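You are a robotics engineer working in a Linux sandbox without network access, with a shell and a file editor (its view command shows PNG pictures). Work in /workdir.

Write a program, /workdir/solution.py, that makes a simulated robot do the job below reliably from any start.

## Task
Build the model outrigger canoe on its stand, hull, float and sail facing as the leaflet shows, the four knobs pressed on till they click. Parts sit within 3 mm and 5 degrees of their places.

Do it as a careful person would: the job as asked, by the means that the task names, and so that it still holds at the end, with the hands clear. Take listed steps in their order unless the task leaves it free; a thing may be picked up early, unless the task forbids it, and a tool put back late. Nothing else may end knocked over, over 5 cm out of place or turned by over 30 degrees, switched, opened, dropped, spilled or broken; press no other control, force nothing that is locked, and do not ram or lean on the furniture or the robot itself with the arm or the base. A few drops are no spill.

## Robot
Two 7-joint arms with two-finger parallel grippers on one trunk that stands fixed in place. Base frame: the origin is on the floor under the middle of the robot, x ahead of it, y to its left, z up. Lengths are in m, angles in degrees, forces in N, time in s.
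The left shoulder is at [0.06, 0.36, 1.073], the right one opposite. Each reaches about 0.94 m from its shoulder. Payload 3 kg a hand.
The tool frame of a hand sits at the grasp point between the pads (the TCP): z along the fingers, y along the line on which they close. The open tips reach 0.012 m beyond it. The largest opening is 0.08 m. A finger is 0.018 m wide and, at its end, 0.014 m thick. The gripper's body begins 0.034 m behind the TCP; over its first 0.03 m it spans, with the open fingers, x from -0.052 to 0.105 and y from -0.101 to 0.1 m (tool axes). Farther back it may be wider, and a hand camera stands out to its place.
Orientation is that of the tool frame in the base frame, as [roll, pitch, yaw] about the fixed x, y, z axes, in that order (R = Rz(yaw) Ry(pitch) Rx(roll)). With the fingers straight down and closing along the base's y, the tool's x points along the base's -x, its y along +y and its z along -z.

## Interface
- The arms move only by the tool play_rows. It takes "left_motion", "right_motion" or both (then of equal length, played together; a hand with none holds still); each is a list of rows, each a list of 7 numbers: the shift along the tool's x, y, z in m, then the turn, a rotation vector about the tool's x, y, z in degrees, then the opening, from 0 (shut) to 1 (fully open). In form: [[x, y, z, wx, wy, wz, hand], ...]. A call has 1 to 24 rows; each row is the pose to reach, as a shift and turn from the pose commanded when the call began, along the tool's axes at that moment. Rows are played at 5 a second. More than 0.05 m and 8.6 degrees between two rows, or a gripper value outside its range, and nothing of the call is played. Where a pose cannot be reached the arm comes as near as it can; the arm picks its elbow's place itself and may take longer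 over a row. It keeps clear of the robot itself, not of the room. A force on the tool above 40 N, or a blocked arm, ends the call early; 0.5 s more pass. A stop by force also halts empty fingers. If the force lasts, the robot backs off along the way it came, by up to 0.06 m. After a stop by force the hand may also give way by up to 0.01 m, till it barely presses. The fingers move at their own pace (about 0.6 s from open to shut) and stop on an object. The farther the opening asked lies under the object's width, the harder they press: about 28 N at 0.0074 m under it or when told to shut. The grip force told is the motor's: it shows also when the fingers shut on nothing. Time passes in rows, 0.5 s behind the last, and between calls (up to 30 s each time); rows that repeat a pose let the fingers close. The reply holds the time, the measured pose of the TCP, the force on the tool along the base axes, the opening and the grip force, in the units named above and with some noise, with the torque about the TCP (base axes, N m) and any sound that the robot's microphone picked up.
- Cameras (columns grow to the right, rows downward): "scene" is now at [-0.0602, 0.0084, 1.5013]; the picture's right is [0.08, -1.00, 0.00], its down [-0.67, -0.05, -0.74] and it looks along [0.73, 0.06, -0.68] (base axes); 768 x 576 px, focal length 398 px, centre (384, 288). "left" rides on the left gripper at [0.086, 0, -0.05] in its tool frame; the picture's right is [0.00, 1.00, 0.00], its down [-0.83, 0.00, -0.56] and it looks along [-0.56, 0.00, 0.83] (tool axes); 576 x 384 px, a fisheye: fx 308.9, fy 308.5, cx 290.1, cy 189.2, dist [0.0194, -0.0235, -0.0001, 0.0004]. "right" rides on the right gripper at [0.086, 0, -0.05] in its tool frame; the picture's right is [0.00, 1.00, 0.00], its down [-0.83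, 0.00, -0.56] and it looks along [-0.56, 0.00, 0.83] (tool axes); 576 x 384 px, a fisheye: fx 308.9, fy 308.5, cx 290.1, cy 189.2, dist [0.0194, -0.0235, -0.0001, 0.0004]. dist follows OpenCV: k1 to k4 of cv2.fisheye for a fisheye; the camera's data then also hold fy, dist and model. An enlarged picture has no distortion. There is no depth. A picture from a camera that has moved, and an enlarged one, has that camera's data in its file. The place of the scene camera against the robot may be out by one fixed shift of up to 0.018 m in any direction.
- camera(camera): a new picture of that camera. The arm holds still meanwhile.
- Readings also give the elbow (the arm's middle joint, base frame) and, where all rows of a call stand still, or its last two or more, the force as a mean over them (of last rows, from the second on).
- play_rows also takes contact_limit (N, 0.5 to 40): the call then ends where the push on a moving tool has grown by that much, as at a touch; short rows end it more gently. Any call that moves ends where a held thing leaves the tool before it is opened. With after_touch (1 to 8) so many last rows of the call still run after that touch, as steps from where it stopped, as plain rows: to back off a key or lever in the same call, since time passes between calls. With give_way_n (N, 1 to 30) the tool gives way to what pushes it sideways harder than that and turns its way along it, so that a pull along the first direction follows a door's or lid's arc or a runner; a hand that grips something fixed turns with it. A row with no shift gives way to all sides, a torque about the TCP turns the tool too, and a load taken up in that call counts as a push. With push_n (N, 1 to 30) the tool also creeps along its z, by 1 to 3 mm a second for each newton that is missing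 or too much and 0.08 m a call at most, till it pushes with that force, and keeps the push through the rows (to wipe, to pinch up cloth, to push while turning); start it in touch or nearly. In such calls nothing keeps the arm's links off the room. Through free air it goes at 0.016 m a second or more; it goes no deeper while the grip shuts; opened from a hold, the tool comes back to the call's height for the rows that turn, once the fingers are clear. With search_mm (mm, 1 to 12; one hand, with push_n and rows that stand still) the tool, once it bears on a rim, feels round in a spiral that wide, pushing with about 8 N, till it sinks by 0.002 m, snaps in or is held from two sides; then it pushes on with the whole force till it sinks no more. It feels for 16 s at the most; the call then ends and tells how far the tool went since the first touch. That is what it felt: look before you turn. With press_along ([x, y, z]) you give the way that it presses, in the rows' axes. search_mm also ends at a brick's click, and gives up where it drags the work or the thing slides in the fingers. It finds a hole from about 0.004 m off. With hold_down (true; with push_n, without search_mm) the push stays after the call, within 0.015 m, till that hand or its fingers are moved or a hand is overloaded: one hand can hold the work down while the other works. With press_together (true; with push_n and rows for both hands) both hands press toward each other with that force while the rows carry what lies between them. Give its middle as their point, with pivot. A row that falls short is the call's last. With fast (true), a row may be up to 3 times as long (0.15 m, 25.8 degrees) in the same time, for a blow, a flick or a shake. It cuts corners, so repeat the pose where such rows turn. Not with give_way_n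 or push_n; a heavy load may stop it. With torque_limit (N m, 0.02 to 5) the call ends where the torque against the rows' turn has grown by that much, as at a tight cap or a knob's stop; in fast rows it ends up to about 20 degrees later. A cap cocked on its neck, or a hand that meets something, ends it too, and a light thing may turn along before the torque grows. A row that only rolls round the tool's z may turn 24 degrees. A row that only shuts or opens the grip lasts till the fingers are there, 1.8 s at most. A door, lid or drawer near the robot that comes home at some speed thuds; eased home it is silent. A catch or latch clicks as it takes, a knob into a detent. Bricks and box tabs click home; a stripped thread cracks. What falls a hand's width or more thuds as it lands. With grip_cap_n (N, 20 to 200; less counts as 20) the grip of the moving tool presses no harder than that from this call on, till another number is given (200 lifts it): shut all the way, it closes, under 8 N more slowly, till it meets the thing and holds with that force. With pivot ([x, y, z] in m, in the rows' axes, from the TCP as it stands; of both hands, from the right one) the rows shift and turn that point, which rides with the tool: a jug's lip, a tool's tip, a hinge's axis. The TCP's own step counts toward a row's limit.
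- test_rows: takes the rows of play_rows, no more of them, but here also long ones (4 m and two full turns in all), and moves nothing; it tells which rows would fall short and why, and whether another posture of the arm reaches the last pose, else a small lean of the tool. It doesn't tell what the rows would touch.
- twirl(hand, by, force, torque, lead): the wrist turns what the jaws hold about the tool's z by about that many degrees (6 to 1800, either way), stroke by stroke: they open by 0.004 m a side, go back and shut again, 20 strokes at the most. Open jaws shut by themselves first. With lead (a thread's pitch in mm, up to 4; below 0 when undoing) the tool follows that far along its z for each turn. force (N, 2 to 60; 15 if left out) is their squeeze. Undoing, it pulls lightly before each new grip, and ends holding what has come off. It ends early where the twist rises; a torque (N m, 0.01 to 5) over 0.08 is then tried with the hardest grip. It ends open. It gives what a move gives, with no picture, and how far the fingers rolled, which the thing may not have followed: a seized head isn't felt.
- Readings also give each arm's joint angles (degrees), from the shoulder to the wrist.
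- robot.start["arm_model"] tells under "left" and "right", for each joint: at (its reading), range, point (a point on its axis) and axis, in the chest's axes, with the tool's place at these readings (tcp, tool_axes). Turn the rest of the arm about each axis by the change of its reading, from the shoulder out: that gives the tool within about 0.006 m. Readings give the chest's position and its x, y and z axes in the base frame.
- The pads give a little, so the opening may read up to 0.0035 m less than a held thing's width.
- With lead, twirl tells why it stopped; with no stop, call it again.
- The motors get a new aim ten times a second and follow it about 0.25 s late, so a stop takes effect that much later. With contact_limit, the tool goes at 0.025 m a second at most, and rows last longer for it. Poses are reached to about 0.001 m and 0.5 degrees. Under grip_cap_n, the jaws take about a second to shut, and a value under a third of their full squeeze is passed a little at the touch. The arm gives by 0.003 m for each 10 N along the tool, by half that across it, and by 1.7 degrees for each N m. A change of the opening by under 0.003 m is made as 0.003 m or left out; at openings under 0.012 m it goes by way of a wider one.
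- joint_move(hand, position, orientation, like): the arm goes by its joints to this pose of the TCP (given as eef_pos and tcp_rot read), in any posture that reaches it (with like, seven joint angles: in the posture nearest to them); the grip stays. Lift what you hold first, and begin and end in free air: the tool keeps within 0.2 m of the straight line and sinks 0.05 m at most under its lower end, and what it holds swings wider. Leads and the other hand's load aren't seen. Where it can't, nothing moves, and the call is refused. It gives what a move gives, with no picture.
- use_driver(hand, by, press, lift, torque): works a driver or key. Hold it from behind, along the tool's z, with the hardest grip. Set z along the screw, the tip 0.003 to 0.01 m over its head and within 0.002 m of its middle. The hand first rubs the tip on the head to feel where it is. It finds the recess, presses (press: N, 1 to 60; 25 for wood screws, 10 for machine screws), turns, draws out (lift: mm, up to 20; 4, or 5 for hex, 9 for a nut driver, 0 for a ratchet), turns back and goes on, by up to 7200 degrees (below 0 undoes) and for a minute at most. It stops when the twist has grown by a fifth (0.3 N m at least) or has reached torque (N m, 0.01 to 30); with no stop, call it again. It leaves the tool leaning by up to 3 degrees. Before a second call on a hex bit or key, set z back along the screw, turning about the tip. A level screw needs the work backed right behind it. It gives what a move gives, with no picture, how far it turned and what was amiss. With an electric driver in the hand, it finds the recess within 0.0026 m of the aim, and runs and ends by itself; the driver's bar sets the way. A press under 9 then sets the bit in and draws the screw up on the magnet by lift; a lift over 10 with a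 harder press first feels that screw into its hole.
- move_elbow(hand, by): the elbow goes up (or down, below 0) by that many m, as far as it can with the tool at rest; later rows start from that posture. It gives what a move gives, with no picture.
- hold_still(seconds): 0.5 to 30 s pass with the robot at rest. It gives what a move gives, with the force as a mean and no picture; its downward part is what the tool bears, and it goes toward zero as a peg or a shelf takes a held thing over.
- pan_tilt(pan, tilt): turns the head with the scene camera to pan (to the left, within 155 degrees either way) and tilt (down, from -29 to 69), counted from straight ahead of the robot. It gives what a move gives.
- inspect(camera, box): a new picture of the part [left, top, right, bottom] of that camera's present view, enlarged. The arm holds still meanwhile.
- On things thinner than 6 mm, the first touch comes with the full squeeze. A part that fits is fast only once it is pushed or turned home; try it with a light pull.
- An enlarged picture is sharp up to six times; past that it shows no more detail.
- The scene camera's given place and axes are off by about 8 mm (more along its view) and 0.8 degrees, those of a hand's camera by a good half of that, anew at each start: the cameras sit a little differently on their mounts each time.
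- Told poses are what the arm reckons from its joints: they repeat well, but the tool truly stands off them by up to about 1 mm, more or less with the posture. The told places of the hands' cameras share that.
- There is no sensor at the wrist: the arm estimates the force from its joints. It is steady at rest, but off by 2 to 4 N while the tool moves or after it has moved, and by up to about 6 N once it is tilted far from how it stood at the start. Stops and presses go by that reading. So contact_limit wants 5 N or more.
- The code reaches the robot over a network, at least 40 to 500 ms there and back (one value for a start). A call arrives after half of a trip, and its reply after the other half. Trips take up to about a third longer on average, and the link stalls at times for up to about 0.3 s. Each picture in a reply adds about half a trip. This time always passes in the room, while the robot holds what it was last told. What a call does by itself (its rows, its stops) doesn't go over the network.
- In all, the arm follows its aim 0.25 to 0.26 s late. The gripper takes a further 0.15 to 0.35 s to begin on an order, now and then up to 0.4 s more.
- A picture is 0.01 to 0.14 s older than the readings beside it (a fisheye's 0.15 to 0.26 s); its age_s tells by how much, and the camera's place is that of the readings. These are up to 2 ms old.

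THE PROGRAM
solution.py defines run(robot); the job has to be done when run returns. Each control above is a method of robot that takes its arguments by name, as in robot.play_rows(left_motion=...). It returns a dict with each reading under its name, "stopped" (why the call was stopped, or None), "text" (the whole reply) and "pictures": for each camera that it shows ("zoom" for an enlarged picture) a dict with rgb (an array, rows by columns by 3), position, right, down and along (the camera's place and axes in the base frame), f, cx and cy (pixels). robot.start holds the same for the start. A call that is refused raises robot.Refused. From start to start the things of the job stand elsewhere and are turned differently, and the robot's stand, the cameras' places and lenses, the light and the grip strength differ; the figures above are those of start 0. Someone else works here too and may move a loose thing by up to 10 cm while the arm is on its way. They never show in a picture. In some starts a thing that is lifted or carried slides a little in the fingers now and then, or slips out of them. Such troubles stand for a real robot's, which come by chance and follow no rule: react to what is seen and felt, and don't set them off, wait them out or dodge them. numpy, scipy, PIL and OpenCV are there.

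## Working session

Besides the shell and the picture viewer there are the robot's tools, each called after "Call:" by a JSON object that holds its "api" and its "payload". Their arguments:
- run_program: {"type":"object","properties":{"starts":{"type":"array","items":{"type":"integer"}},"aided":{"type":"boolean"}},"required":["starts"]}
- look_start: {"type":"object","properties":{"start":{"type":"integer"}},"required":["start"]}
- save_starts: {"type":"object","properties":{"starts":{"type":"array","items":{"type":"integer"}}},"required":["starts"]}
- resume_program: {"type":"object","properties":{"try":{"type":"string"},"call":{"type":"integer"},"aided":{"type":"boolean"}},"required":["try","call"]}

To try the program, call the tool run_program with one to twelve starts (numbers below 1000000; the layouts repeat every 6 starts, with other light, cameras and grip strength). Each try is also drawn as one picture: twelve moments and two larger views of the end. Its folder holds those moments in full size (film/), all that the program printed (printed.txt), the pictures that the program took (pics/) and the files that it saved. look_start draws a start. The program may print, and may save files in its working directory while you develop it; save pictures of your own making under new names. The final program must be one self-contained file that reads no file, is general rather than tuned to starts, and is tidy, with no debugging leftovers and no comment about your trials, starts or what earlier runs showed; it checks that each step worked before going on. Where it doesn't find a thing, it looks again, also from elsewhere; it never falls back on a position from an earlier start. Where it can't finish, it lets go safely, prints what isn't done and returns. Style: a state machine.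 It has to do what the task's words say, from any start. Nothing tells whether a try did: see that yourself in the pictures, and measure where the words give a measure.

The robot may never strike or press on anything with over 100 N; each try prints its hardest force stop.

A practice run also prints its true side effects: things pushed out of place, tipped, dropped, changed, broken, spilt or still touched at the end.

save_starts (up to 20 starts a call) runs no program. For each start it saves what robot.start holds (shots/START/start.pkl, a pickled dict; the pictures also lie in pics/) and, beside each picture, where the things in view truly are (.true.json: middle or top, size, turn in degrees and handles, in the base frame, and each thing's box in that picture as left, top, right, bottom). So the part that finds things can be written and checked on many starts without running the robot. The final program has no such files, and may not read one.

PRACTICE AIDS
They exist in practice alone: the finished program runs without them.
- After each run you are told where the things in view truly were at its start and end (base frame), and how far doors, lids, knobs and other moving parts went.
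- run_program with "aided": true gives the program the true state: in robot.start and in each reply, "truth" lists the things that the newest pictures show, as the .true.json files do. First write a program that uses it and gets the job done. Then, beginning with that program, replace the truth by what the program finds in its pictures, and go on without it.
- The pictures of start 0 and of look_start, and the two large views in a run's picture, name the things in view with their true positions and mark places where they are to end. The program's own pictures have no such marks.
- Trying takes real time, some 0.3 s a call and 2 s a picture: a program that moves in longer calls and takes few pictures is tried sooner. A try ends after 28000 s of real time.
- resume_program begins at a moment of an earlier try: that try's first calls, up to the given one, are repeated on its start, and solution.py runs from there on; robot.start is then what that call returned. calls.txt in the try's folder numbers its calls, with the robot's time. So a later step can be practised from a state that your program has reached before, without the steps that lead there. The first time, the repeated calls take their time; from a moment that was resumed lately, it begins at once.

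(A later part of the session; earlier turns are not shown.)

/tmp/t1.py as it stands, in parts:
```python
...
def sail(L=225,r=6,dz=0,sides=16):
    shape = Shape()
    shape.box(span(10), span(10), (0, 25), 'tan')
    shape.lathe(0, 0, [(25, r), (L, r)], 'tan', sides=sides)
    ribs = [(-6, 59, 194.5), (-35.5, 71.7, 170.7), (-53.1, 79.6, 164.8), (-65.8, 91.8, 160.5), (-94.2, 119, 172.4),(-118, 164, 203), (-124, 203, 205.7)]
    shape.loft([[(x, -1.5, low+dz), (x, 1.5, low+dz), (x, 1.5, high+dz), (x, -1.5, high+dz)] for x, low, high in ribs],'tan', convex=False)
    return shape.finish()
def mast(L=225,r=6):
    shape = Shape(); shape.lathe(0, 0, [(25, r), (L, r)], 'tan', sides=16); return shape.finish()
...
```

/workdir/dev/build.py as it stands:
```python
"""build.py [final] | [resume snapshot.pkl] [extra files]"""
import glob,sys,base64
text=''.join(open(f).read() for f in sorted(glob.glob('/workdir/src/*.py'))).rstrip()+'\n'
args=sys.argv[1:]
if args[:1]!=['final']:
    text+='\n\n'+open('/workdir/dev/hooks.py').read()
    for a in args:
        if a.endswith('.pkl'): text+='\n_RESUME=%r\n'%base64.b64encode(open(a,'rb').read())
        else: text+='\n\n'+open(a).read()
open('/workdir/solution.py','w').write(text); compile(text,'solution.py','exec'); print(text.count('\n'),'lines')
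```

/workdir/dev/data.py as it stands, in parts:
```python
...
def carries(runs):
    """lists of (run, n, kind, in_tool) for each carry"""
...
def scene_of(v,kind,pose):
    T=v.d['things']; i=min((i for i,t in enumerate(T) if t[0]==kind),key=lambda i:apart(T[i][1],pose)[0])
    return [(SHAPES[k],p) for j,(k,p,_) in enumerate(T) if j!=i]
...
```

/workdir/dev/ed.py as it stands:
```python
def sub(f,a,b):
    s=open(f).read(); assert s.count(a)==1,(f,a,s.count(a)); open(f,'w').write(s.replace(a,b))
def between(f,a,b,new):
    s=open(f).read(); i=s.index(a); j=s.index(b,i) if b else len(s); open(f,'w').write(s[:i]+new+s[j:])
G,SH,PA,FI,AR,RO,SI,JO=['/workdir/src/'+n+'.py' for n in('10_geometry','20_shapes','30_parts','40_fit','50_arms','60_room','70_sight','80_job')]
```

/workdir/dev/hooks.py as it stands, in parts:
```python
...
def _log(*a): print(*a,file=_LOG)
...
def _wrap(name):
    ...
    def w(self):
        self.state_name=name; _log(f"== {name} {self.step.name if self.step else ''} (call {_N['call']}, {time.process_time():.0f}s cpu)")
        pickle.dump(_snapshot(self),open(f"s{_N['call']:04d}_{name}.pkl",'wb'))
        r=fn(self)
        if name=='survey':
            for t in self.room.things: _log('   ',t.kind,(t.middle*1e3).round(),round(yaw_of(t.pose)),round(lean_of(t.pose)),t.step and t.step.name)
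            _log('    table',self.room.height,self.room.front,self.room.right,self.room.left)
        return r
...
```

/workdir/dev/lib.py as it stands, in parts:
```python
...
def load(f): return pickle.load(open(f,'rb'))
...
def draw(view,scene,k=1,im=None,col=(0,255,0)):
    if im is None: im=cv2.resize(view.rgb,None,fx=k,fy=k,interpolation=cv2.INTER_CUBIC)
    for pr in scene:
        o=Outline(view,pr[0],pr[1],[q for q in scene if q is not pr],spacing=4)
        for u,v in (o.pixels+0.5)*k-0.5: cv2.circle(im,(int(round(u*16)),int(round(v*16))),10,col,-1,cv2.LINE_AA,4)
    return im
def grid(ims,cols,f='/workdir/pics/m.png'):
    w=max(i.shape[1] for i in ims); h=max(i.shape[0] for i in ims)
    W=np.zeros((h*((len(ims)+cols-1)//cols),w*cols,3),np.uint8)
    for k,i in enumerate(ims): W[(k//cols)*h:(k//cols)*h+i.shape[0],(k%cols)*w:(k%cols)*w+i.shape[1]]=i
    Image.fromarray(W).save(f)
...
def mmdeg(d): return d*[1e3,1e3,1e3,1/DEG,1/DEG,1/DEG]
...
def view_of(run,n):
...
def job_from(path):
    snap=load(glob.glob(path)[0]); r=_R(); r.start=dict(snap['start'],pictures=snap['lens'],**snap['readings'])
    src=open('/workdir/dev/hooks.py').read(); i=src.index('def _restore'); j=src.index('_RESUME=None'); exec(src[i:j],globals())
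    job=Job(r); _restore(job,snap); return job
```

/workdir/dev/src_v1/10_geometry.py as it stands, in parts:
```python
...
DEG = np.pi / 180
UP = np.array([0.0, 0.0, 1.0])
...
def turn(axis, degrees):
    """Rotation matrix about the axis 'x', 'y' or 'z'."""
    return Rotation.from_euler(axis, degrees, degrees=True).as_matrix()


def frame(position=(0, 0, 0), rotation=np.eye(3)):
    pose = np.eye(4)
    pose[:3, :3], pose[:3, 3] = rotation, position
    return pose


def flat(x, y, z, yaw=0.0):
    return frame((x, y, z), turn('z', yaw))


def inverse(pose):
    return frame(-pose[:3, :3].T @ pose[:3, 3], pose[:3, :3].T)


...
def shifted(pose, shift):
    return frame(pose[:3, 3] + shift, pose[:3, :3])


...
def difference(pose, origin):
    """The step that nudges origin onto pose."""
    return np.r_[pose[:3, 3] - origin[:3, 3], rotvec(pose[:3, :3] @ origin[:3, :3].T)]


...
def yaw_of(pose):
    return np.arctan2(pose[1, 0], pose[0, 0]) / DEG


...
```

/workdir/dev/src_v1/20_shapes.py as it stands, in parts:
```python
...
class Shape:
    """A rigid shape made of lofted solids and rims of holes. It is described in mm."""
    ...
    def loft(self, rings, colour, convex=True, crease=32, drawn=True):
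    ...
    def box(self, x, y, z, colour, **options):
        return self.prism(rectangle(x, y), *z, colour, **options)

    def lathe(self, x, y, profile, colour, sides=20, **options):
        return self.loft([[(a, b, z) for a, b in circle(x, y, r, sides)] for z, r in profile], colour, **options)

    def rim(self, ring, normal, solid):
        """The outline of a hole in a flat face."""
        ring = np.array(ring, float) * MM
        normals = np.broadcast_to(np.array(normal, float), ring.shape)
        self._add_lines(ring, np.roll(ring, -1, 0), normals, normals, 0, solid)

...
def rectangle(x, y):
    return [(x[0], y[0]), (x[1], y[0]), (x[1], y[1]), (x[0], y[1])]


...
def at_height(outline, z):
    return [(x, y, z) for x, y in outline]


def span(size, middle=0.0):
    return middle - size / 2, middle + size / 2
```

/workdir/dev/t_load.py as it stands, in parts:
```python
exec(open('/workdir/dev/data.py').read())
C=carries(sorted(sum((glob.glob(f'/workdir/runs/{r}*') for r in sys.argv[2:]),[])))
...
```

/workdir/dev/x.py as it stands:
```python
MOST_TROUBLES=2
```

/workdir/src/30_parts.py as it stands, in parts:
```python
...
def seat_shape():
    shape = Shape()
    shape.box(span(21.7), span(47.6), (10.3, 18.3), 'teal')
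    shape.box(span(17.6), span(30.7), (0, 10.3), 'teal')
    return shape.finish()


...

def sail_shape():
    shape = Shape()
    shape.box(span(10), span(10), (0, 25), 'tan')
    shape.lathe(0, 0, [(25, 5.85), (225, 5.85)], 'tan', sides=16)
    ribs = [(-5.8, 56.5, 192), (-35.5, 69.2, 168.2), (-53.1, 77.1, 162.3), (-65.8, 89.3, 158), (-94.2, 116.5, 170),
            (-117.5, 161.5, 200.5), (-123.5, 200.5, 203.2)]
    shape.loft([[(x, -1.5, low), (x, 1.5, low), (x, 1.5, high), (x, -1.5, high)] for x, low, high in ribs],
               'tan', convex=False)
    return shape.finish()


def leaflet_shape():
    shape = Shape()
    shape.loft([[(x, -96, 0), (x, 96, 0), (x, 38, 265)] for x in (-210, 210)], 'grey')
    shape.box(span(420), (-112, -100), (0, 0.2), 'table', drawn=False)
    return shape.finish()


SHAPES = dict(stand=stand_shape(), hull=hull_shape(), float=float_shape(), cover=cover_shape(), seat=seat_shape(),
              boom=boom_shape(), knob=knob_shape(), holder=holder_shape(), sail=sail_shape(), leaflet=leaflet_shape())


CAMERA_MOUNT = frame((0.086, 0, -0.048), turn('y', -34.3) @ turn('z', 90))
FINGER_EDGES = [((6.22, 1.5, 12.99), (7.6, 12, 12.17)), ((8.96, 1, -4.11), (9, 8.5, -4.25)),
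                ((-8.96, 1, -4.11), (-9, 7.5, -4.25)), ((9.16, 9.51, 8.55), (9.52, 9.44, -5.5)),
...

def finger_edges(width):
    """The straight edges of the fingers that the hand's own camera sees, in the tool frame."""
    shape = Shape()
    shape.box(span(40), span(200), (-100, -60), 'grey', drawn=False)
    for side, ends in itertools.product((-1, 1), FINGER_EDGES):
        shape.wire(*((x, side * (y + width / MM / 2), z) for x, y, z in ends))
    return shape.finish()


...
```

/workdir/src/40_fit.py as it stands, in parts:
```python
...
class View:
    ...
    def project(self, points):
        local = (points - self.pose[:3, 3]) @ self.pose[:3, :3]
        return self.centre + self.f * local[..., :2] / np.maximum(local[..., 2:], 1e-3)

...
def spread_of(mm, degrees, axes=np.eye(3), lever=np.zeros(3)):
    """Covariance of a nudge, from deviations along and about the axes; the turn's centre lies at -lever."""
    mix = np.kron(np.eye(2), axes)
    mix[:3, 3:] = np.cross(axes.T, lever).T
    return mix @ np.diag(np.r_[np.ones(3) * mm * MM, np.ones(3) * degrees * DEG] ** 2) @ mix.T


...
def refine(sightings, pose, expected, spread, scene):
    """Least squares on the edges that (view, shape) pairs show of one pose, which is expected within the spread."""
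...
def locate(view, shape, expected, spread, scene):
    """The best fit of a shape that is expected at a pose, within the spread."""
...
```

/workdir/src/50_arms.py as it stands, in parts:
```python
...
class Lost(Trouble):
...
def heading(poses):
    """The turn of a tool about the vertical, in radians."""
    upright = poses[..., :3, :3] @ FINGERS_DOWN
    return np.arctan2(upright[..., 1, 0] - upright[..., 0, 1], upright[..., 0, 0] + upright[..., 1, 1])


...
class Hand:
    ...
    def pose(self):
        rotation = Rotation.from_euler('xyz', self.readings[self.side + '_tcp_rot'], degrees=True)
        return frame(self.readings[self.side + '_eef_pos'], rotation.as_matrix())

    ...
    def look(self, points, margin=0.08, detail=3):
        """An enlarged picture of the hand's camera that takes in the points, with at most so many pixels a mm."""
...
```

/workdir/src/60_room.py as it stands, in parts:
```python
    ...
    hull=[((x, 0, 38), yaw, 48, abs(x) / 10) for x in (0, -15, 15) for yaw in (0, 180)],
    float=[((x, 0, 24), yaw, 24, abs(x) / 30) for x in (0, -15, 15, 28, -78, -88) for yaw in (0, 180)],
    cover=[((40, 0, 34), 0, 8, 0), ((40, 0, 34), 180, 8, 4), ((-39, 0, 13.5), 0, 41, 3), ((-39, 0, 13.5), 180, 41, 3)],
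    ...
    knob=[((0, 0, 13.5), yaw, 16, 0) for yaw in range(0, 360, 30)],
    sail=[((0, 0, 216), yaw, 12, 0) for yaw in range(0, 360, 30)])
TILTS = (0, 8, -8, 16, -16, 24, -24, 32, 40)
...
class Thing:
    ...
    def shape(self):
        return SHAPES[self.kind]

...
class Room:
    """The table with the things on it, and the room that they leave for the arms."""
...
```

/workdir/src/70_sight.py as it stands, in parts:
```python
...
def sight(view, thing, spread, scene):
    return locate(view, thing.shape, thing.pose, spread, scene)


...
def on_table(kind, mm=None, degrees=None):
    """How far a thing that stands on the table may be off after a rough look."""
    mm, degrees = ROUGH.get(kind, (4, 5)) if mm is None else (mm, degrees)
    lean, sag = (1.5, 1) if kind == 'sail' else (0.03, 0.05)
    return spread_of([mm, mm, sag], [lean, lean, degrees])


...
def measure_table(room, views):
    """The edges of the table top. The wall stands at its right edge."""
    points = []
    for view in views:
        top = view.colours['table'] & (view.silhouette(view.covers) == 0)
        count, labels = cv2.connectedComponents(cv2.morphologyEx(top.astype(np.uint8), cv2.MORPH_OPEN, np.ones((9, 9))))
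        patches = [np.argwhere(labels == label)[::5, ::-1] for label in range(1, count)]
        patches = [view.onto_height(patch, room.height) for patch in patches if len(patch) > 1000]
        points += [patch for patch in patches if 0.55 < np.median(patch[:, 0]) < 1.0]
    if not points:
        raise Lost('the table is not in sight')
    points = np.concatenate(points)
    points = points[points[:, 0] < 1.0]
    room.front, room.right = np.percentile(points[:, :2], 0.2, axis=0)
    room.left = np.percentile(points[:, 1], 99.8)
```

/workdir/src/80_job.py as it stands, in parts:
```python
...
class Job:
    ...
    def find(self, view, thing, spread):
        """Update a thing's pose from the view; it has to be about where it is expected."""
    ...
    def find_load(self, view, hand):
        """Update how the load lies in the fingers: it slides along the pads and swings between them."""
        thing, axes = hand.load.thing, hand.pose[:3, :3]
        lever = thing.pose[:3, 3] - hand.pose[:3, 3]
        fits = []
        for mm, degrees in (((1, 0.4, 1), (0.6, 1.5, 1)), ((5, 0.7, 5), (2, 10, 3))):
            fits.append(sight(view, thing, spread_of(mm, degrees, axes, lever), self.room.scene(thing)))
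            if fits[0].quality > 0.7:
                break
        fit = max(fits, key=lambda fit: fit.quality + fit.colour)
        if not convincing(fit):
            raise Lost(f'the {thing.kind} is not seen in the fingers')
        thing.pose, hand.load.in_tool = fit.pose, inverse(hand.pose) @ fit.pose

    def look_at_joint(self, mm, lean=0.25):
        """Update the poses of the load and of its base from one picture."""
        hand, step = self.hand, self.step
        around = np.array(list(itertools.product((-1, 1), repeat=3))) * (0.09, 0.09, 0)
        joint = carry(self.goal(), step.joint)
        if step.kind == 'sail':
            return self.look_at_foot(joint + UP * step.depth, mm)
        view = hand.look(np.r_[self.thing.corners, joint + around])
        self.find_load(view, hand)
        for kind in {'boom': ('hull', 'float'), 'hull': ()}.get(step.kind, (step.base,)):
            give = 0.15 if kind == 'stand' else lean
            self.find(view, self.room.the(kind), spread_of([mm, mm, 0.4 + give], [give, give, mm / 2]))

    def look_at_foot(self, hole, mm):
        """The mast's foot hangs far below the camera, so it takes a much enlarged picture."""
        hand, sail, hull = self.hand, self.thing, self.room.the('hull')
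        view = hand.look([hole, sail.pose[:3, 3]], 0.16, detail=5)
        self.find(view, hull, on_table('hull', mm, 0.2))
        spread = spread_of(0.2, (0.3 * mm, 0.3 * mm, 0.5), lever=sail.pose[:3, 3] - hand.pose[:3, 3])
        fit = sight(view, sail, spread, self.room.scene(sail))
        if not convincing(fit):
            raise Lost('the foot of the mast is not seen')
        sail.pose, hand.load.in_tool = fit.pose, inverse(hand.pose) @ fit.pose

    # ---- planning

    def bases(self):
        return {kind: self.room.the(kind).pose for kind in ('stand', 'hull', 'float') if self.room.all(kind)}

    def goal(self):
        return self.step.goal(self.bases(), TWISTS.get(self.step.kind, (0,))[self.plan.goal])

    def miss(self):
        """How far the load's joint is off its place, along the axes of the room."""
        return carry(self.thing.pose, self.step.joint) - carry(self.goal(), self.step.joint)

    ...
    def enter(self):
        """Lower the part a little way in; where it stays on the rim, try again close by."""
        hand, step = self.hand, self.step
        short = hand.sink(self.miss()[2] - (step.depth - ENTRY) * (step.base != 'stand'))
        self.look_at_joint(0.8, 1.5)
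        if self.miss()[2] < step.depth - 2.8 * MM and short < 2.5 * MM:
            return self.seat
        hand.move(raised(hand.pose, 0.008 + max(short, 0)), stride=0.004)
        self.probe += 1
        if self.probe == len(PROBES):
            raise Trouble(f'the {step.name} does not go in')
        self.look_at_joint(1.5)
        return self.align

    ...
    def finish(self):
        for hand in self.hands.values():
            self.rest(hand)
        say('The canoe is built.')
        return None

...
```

View /workdir/pics/m.png

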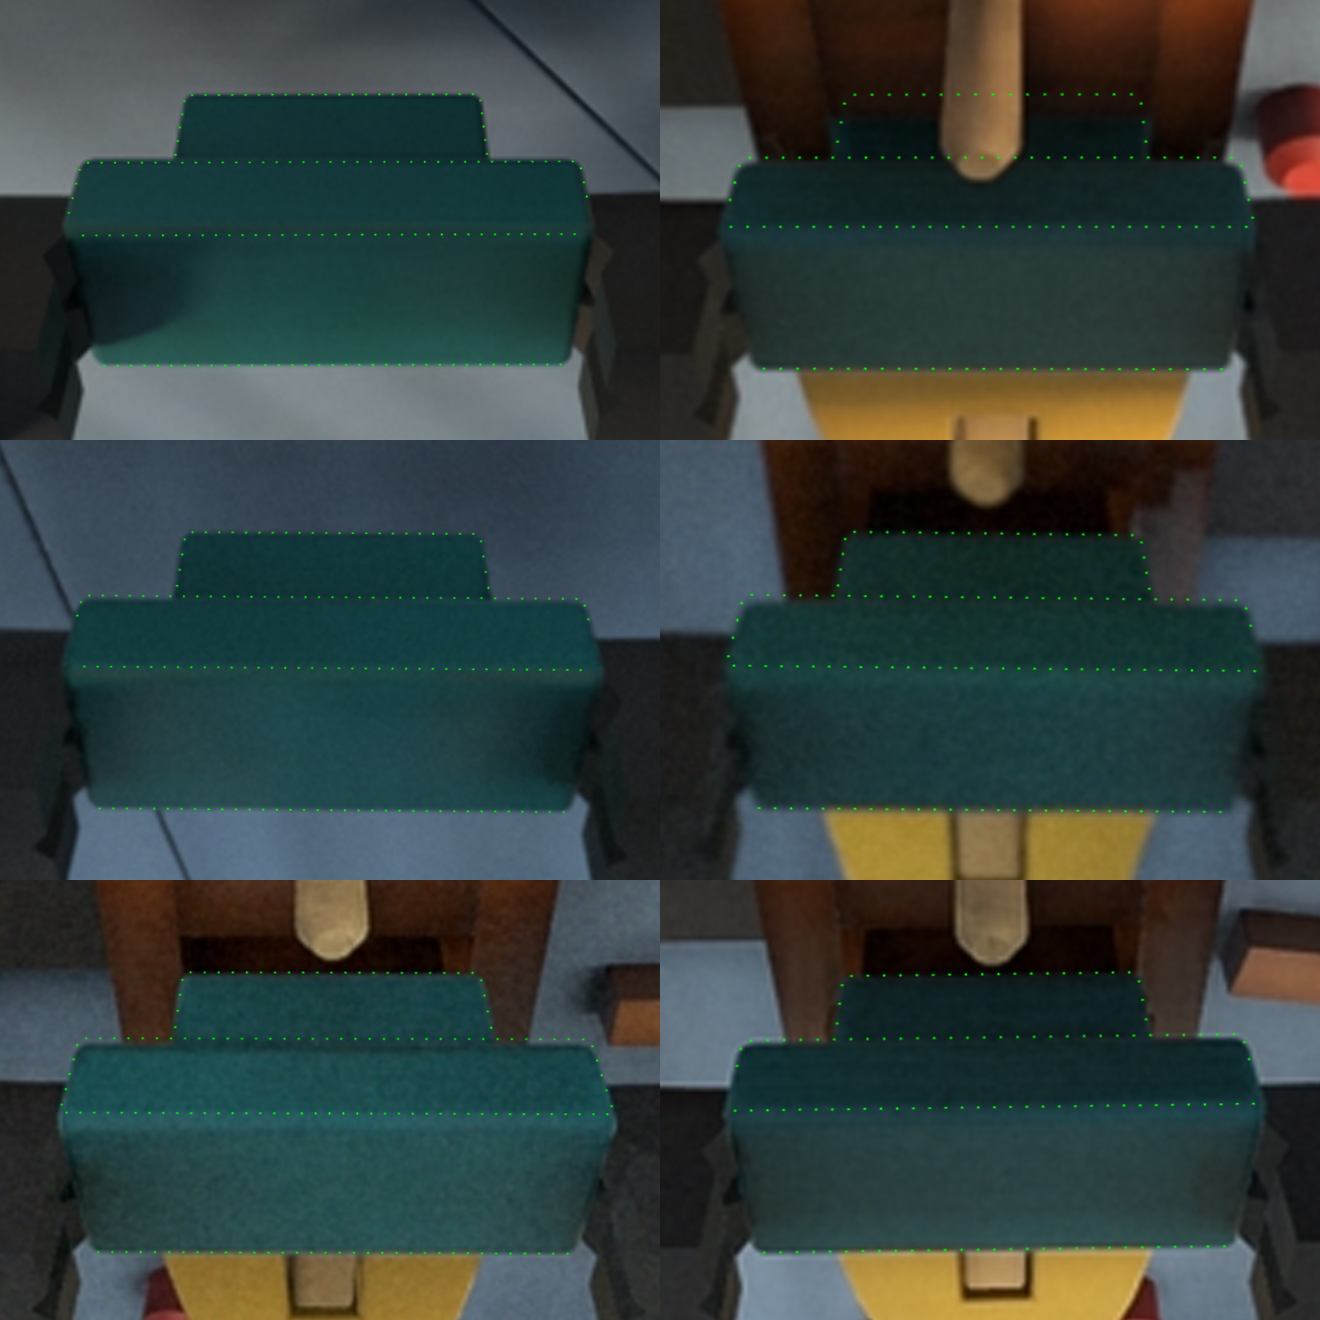

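```bash
cd /workdir; python3 - <<'E'
import json,glob
seen=set()
for f in glob.glob(f'shots/1002/pics/*.true.json'):
    for t in json.load(open(f))['things']:
        if t['name'] not in seen: seen.add(t['name']); print(t['name'],t['size'],t.get('foot_top_z'),end='; ')
E
cat > /tmp/t3.py <<'E'
exec(open('/workdir/dev/data.py').read())
from scipy.optimize import minimize
def rounded(shape,x,y,z,b,colour,top=True,bottom=True):
    def ring(inset,h):
        x0,x1,y0,y1=x[0]+inset,x[1]-inset,y[0]+inset,y[1]-inset; c=b-inset*0.6
        return at_height([(x0+c,y0),(x1-c,y0),(x1,y0+c),(x1,y1-c),(x1-c,y1),(x0+c,y1),(x0,y1-c),(x0,y0+c)],h)
    solid=shape.loft([ring(b,z[0]),ring(0,z[0]+b),ring(0,z[1]-b),ring(b,z[1])],colour,crease=80)
    if top: shape.rim(at_height(rectangle((x[0]+b/2,x[1]-b/2),(y[0]+b/2,y[1]-b/2)),z[1]-b/2),UP,solid)
def seat(P):
    s=Shape(); lx,ly,z0,z1,px,py,b=P
    rounded(s,span(lx),span(ly),(z0,z1),b,'teal'); rounded(s,span(px),span(py),(0,z0+b),b,'teal',top=False); return s.finish()
C=[c for c in carries(sorted(glob.glob('/workdir/runs/032*'))) if c[0][2]=='seat']
D=[]
for c in C:
    v=view_of(c[0][0],c[0][1]); exp=v.d['fits'][0][2][0]; D.append((v,exp,scene_of(v,'seat',exp)))
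def test(s):
    R=[]
    for v,exp,sc in D:
        tcp=v.d['tcp']; f=locate(v,s,exp,spread_of((3,.7,3),(1,5,1),tcp[:3,:3],exp[:3,3]-tcp[:3,3]),sc)
        R.append(np.r_[mmdeg(difference(inverse(tcp)@f.pose,inverse(tcp)@exp))[[0,2,4]],f.quality,f.points])
    R=np.array(R); return 'mean',R.mean(0).round(2),'sd',R.std(0).round(2)
print('old',*test(SHAPES['seat']))
for P in ((22,48,10,18,18,31,0.6),(22,48,10,18,18,31,0.9),(22,48,10,18,17.6,30.8,0.6),(22,48,10,18,17.2,31.2,0.6),(22,48,10,18,18,31,0.3)): print(P,*test(seat(P)))
E
python3 /tmp/t3.py
```

```text
canoe stand [0.26, 0.16, 0.023] [0.74, 0.763]; canoe hull [0.37, 0.048, 0.064] [0.74, 0.804]; outrigger float [0.25, 0.024, 0.064] [0.74, 0.804]; canoe sail [0.129, 0.012, 0.225] [0.745, 0.973]; deck cover [0.096, 0.042, 0.047] [0.74, 0.787]; canoe seat [0.022, 0.048, 0.019] [0.74, 0.759]; cross boom [0.145, 0.014, 0.01] [0.74, 0.75]; boom knob [0.016, 0.016, 0.015] [0.74, 0.755]; old mean [ -1.58   1.33  -0.35   0.81 116.75] sd [1.09 0.28 1.55 0.04 2.9 ]
(22, 48, 10, 18, 18, 31, 0.6) mean [ -1.06   0.58  -1.32   0.84 149.05] sd [0.72 0.27 0.29 0.02 3.01]
(22, 48, 10, 18, 18, 31, 0.9) mean [ -0.26  -0.02  -1.42   0.81 149.31] sd [0.73 0.29 0.32 0.03 3.38]
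(22, 48, 10, 18, 17.6, 30.8, 0.6) mean [ -0.7    0.4   -1.07   0.82 149.43] sd [0.7  0.27 0.28 0.02 2.48]
(22, 48, 10, 18, 17.2, 31.2, 0.6) mean [ -0.82   0.5   -1.1    0.79 150.28] sd [0.71 0.27 0.27 0.02 1.67]
(22, 48, 10, 18, 18, 31, 0.3) mean [ -1.7    1.09  -1.11   0.86 145.94] sd [0.73 0.31 0.31 0.03 3.58]
```

```bash
cd /workdir; sed -i '/^print(.old/,$d' /tmp/t3.py; cat >> /tmp/t3.py <<'E'
S=[]
for c in C:
    run,n=c[0][:2]
    for m in (n-2,n-1,n,n+1):
        v=view_of(run,m); k,p,(exp,_)=v.d['fits'][0]
        if k!='seat': continue
        tcp=v.d['tcp']
        if m<n: e=flat(*p[:2,3],0.7394,yaw_of(p)); sp=spread_of([2,2,.3],[.1,.1,2])
        else:
            e=view_of(run,n).d; e=tcp@frame((0,0,0.0006))@inverse(e['tcp'])@e['fits'][0][2][0]; sp=spread_of((2,.7,.3),(.5,.15,.7),tcp[:3,:3],e[:3,3]-tcp[:3,3])
        sc=scene_of(v,'seat',p); S.append([v,e,sp,sc,locate(v,seat((22,48,10,18,18,31,.6)),e,sp,sc).pose])
def cost(P):
    s=seat(P); t=0
    for v,e,sp,sc,p in S:
        f=refine([(v,s)],p,e,sp,[]); t+=f.quality-0.003*f.surprise
    return -t/len(S)
P=np.array((22,48,10,18,18,31,.6)); best=cost(P); print(len(S),best)
for step in (0.3,0.15):
  for it in range(3):
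    for i in range(7):
        for d in (step,-step):
            Q=P.copy(); Q[i]+=d; c=cost(Q)
            if c<best: best,P=c,Q; break
  print(P,best,*test(seat(P)),flush=True)
E
time python3 /tmp/t3.py
```

```text
32 -0.7768015037725645
[22.3 47.7 10.6 18.3 18.  30.4  0.6] -0.8297236261650494 mean [ -0.72   0.7   -0.86   0.88 147.69] sd [0.73 0.27 0.33 0.03 2.87]
[22.45 47.85 10.75 18.3  18.   30.55  0.6 ] -0.8328436913149496 mean [ -0.92   0.87  -0.8    0.89 147.76] sd [0.73 0.28 0.32 0.03 3.51]
real	0m19.486s
user	0m25.209s
sys	0m0.994s
```

```bash
cd /workdir; cat > /tmp/e.py <<'E'
exec(open('/workdir/dev/ed.py').read())
sub(SH,"    def lathe(","""    def bevelled(self, x, y, z, bevel, colour):
        def ring(inset, height):
            (x0, x1), (y0, y1), cut = np.add(x, (inset, -inset)), np.add(y, (inset, -inset)), bevel - 0.6 * inset
            return at_height([(x0 + cut, y0), (x1 - cut, y0), (x1, y0 + cut), (x1, y1 - cut), (x1 - cut, y1),
                              (x0 + cut, y1), (x0, y1 - cut), (x0, y0 + cut)], height)

        rings = [ring(bevel, z[0]), ring(0, z[0] + bevel), ring(0, z[1] - bevel), ring(bevel, z[1])]
        return self.loft(rings, colour, crease=80)

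    def lathe(""")
sub(PA,"""    shape.box(span(21.7), span(47.6), (10.3, 18.3), 'teal')
    shape.box(span(17.6), span(30.7), (0, 10.3), 'teal')
""","""    plate = shape.bevelled(span(22.3), span(47.8), (10.6, 18.3), 0.6, 'teal')
    shape.rim(at_height(rectangle(span(21.7), span(47.2)), 18), UP, plate)
    shape.bevelled(span(18), span(30.5), (0, 11.2), 0.6, 'teal')
""")
sub(PA,"""def sail_shape():
    shape = Shape()
    shape.box(span(10), span(10), (0, 25), 'tan')
    shape.lathe(0, 0, [(25, 5.85), (225, 5.85)], 'tan', sides=16)
""","""def mast(length):
    shape = Shape()
    shape.box(span(9.8), span(9.8), (0, 25), 'tan')
    shape.lathe(0, 0, [(25, 5.85), (length, 5.85)], 'tan', sides=16)
    return shape


def sail_shape():
    shape = mast(225)
""")
sub(PA,"sail=sail_shape(), leaflet=leaflet_shape())","sail=sail_shape(), leaflet=leaflet_shape(),\n              foot=mast(55).finish())")
sub(PA,"CAMERA_MOUNT = frame((0.086, 0, -0.048)","CAMERA_MOUNT = frame((0.086, 0, -0.0486)")
import re
s=open(PA).read(); i=s.index('FINGER_EDGES = '); j=s.index('def finger_edges'); E=eval(s[i+15:j])
E=[tuple((x,y,round(z-0.6,2)) for x,y,z in e) for e in E]; L=[repr(e) for e in E]
s=s[:i]+'FINGER_EDGES = ['+(',\n'+' '*16).join(', '.join(L[k:k+2]) for k in range(0,7,2))+']\n\n\n'+s[j:]; open(PA,'w').write(s)
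sub(RO,"((0, 0, 216), yaw, 12, 0)","((0, 0, 203), yaw, 12, 0)")
sub(RO,"((x, 0, 24), yaw, 24, abs(x) / 30)","((x, 0, 21.5), yaw, 24, abs(x) / 30)")
between(SI,"    room.front, room.right = np.percentile",None,"""    strips = [[points[np.rint(points[:, axis] / 0.02) == number, 1 - axis] for number in numbers]
              for axis, numbers in ((1, range(-20, 28)), (0, range(29, 45)))]
    along, across = (np.array([(strip.min(), strip.max()) for strip in group if len(strip)]) for group in strips)
    room.front, (room.right, room.left) = np.percentile(along[:, 0], 60), np.median(across, 0)


""")
between(JO,"        thing, axes = hand.load.thing","    def look_at_joint","""        thing, axes = hand.load.thing, hand.pose[:3, :3]
        lever, scene = thing.pose[:3, 3] - hand.pose[:3, 3], self.room.scene(thing)
        fit = sight(view, thing, spread_of((1, 0.4, 1), (0.6, 1.5, 1), axes, lever), scene)
        if min(fit.quality, fit.proof) < 0.8:
            slid = sight(view, thing, spread_of((5, 0.7, 7), (2, 10, 3), axes, lever), scene)
            fit = slid if slid.merit > fit.merit + 0.05 else fit
        self.accept_load(fit, hand)

    def accept_load(self, fit, hand):
        if fit.merit < 0.62:
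            raise Lost(f'the {hand.load.thing.kind} is not seen in the fingers')
        hand.load.thing.pose, hand.load.in_tool = fit.pose, inverse(hand.pose) @ fit.pose

""")
between(JO,"        view = hand.look([hole, sail.pose","    # ---- planning","""        self.find_load(hand.look(sail.corners), hand)
        view = hand.look([hole, sail.pose[:3, 3]], 0.16, detail=5)
        self.find(view, hull, on_table('hull', mm, 0.2))
        spread = spread_of(0.2, (0.3, 0.3, 0.7), lever=sail.pose[:3, 3] - hand.pose[:3, 3])
        self.accept_load(sight(view, Thing('foot', sail.pose), spread, self.room.scene(sail)), hand)

""")
sub(JO,"""        if step.kind == 'sail':
            self.find_load(hand.look(self.thing.corners), hand)
""","")
sub(JO,"self.look_at_joint(0.8, 1.5)","self.look_at_joint(0.8, 1.5 if step.kind == 'cover' else 0.25)")
sub('/workdir/dev/hooks.py',"        if name=='survey':","""        if name in('enter','align'): _log('   MISS',self.step.kind,name,r.__name__,'probe',self.probe,(turn('z',-heading(self.hand.pose)/DEG)@self.miss()*1e3).round(2))
        if name=='survey':""")
E
python3 /tmp/e.py; grep -n -A4 "^FINGER_EDGES" src/30_parts.py; tail -12 src/70_sight.py
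cat > /tmp/t4.py <<'E'
exec(open('/workdir/dev/data.py').read())
for d in sorted(glob.glob('/workdir/runs/032*')+glob.glob('/workdir/runs/029*')):
    run=os.path.basename(d); room=Room(); measure_table(room,[view_of(run,n) for n in(5,6)]); print(run,'%.3f %.3f %.3f'%(room.front,room.right,room.left))
ims=[]
for run,n in (('032_start18',117),('032_start19',177),('032_start23',114)):
    v=view_of(run,n); p=v.d['fits'][1][2][0]; sc=scene_of(v,'sail',p); tcp=v.d['tcp']
    for off in (0,1):
        e=shifted(p,(0.001*off,-0.001*off,0)); f=locate(v,SHAPES['foot'],e,spread_of(0.2,(.3,.3,.7),lever=p[:3,3]-tcp[:3,3]),sc); print(run,mmdeg(difference(f.pose,p)).round(2),'q%.2f p%.2f c%.2f'%(f.quality,f.proof,f.colour))
    im=draw(v,[(SHAPES['foot'],f.pose)],3); c=(v.project(p[:3,3])*3).astype(int); ims.append(im[c[1]-200:c[1]+300,c[0]-220:c[0]+220])
grid(ims,3)
E
python3 /tmp/t4.py
```

```text
134:FINGER_EDGES = [((6.22, 1.5, 12.39), (7.6, 12, 11.57)), ((8.96, 1, -4.71), (9, 8.5, -4.85)),
135-                ((-8.96, 1, -4.71), (-9, 7.5, -4.85)), ((9.16, 9.51, 7.95), (9.52, 9.44, -6.1)),
136-                ((9.44, 14.28, 8.01), (9.63, 14.35, -6.09)), ((9.73, 16.67, -7.13), (11.12, 25.06, -21.78)),
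137-                ((-8.7, 9.09, -7.32), (-9.46, 15.53, -18.63))]
138-
        patches = [view.onto_height(patch, room.height) for patch in patches if len(patch) > 1000]
        points += [patch for patch in patches if 0.55 < np.median(patch[:, 0]) < 1.0]
    if not points:
        raise Lost('the table is not in sight')
    points = np.concatenate(points)
    points = points[points[:, 0] < 1.0]
    strips = [[points[np.rint(points[:, axis] / 0.02) == number, 1 - axis] for number in numbers]
              for axis, numbers in ((1, range(-20, 28)), (0, range(29, 45)))]
    along, across = (np.array([(strip.min(), strip.max()) for strip in group if len(strip)]) for group in strips)
    room.front, (room.right, room.left) = np.percentile(along[:, 0], 60), np.median(across, 0)


029_start12 0.525 -0.538 0.699
029_start13 0.525 -0.538 0.697
029_start14 0.523 -0.539 0.695
029_start15 0.525 -0.538 0.696
029_start16 0.523 -0.536 0.695
029_start17 0.526 -0.539 0.695
032_start18 0.526 -0.538 0.695
032_start19 0.526 -0.538 0.695
032_start20 0.525 -0.538 0.695
032_start21 0.524 -0.538 0.694
032_start22 0.525 -0.538 0.694
032_start23 0.526 -0.539 0.696
032_start18 [ 0.39 -0.01  0.01 -0.   -0.09  0.08] q0.49 p0.46 c1.00
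032_start18 [0.32 0.02 0.03 0.27 0.18 0.05] q0.50 p0.46 c1.00
032_start19 [ 0.03  0.06 -0.03  0.03  0.   -0.92] q0.49 p0.48 c0.99
032_start19 [ 0.06  0.09 -0.01  0.3   0.24 -0.36] q0.53 p0.47 c0.99
032_start23 [-0.06 -0.25 -0.02 -0.04  0.03 -0.62] q0.45 p0.44 c0.99
032_start23 [-0.14 -0.14 -0.01  0.23  0.29 -0.69] q0.51 p0.48 c0.99
```

View /workdir/pics/m.png

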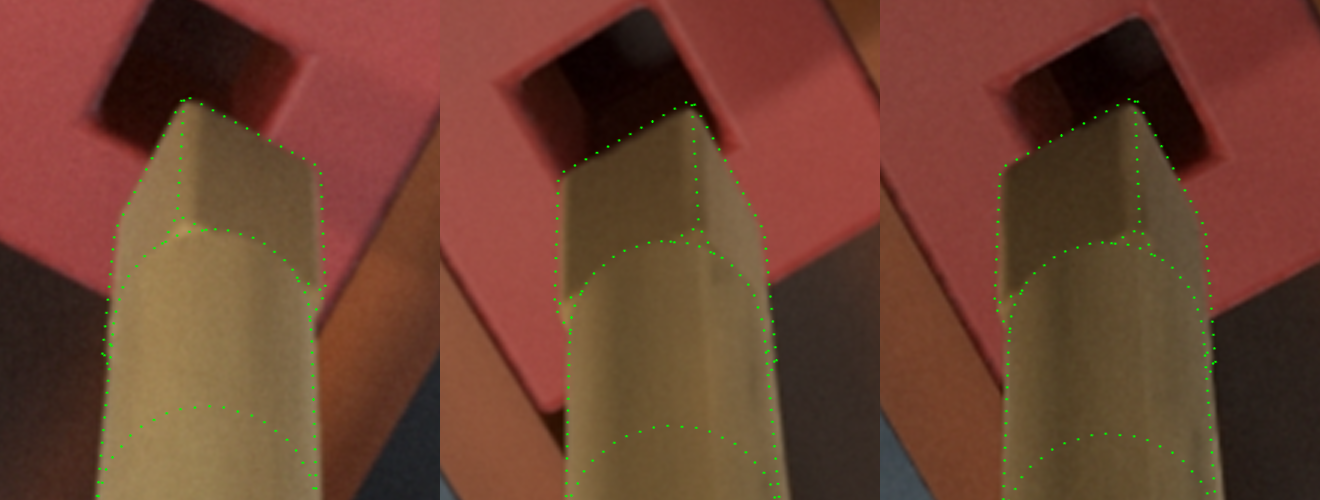

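```bash
cd /workdir; cat > /tmp/e.py <<'E'
exec(open('/workdir/dev/ed.py').read())
sub(PA,"""def mast(length):
    shape = Shape()
    shape.box(span(9.8), span(9.8), (0, 25), 'tan')
    shape.lathe(0, 0, [(25, 5.85), (length, 5.85)], 'tan', sides=16)
""","""def mast(length, crease):
    shape = Shape()
    shape.bevelled(span(9.9), span(9.9), (0, 25), 0.6, 'tan')
    shape.lathe(0, 0, [(25, 5.85), (length, 5.85)], 'tan', sides=16, crease=crease)
""")
sub(PA,"mast(225)","mast(225, 32)"); sub(PA,"mast(55)","mast(55, 100)")
E
python3 /tmp/e.py; sed -i '2,3d' /tmp/t4.py; python3 /tmp/t4.py; echo 'MOST_TROUBLES=3' > dev/x.py; python3 dev/build.py dev/x.py; cat dev/l.sh
```

```text
032_start18 [ 0.39 -0.08  0.02 -0.02 -0.1  -0.08] q0.61 p0.56 c1.00
032_start18 [ 0.36 -0.03  0.06  0.25  0.17 -0.09] q0.60 p0.55 c1.00
032_start19 [ 0.1   0.02  0.    0.02 -0.02 -0.12] q0.59 p0.58 c0.99
032_start19 [ 0.05  0.08  0.02  0.28  0.25 -0.06] q0.65 p0.61 c0.99
032_start23 [-0.02 -0.27  0.01 -0.06  0.02 -0.06] q0.56 p0.55 c0.98
032_start23 [-0.09 -0.23 -0.01  0.2   0.28 -0.02] q0.64 p0.59 c0.98
1840 lines
#!/bin/bash
# l.sh run [pattern]: the log without plain moves
grep -v "play_rows.*[0-9] $\| view " /workdir/runs/$1*/log.txt | cut -c1-${2:-150}
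```

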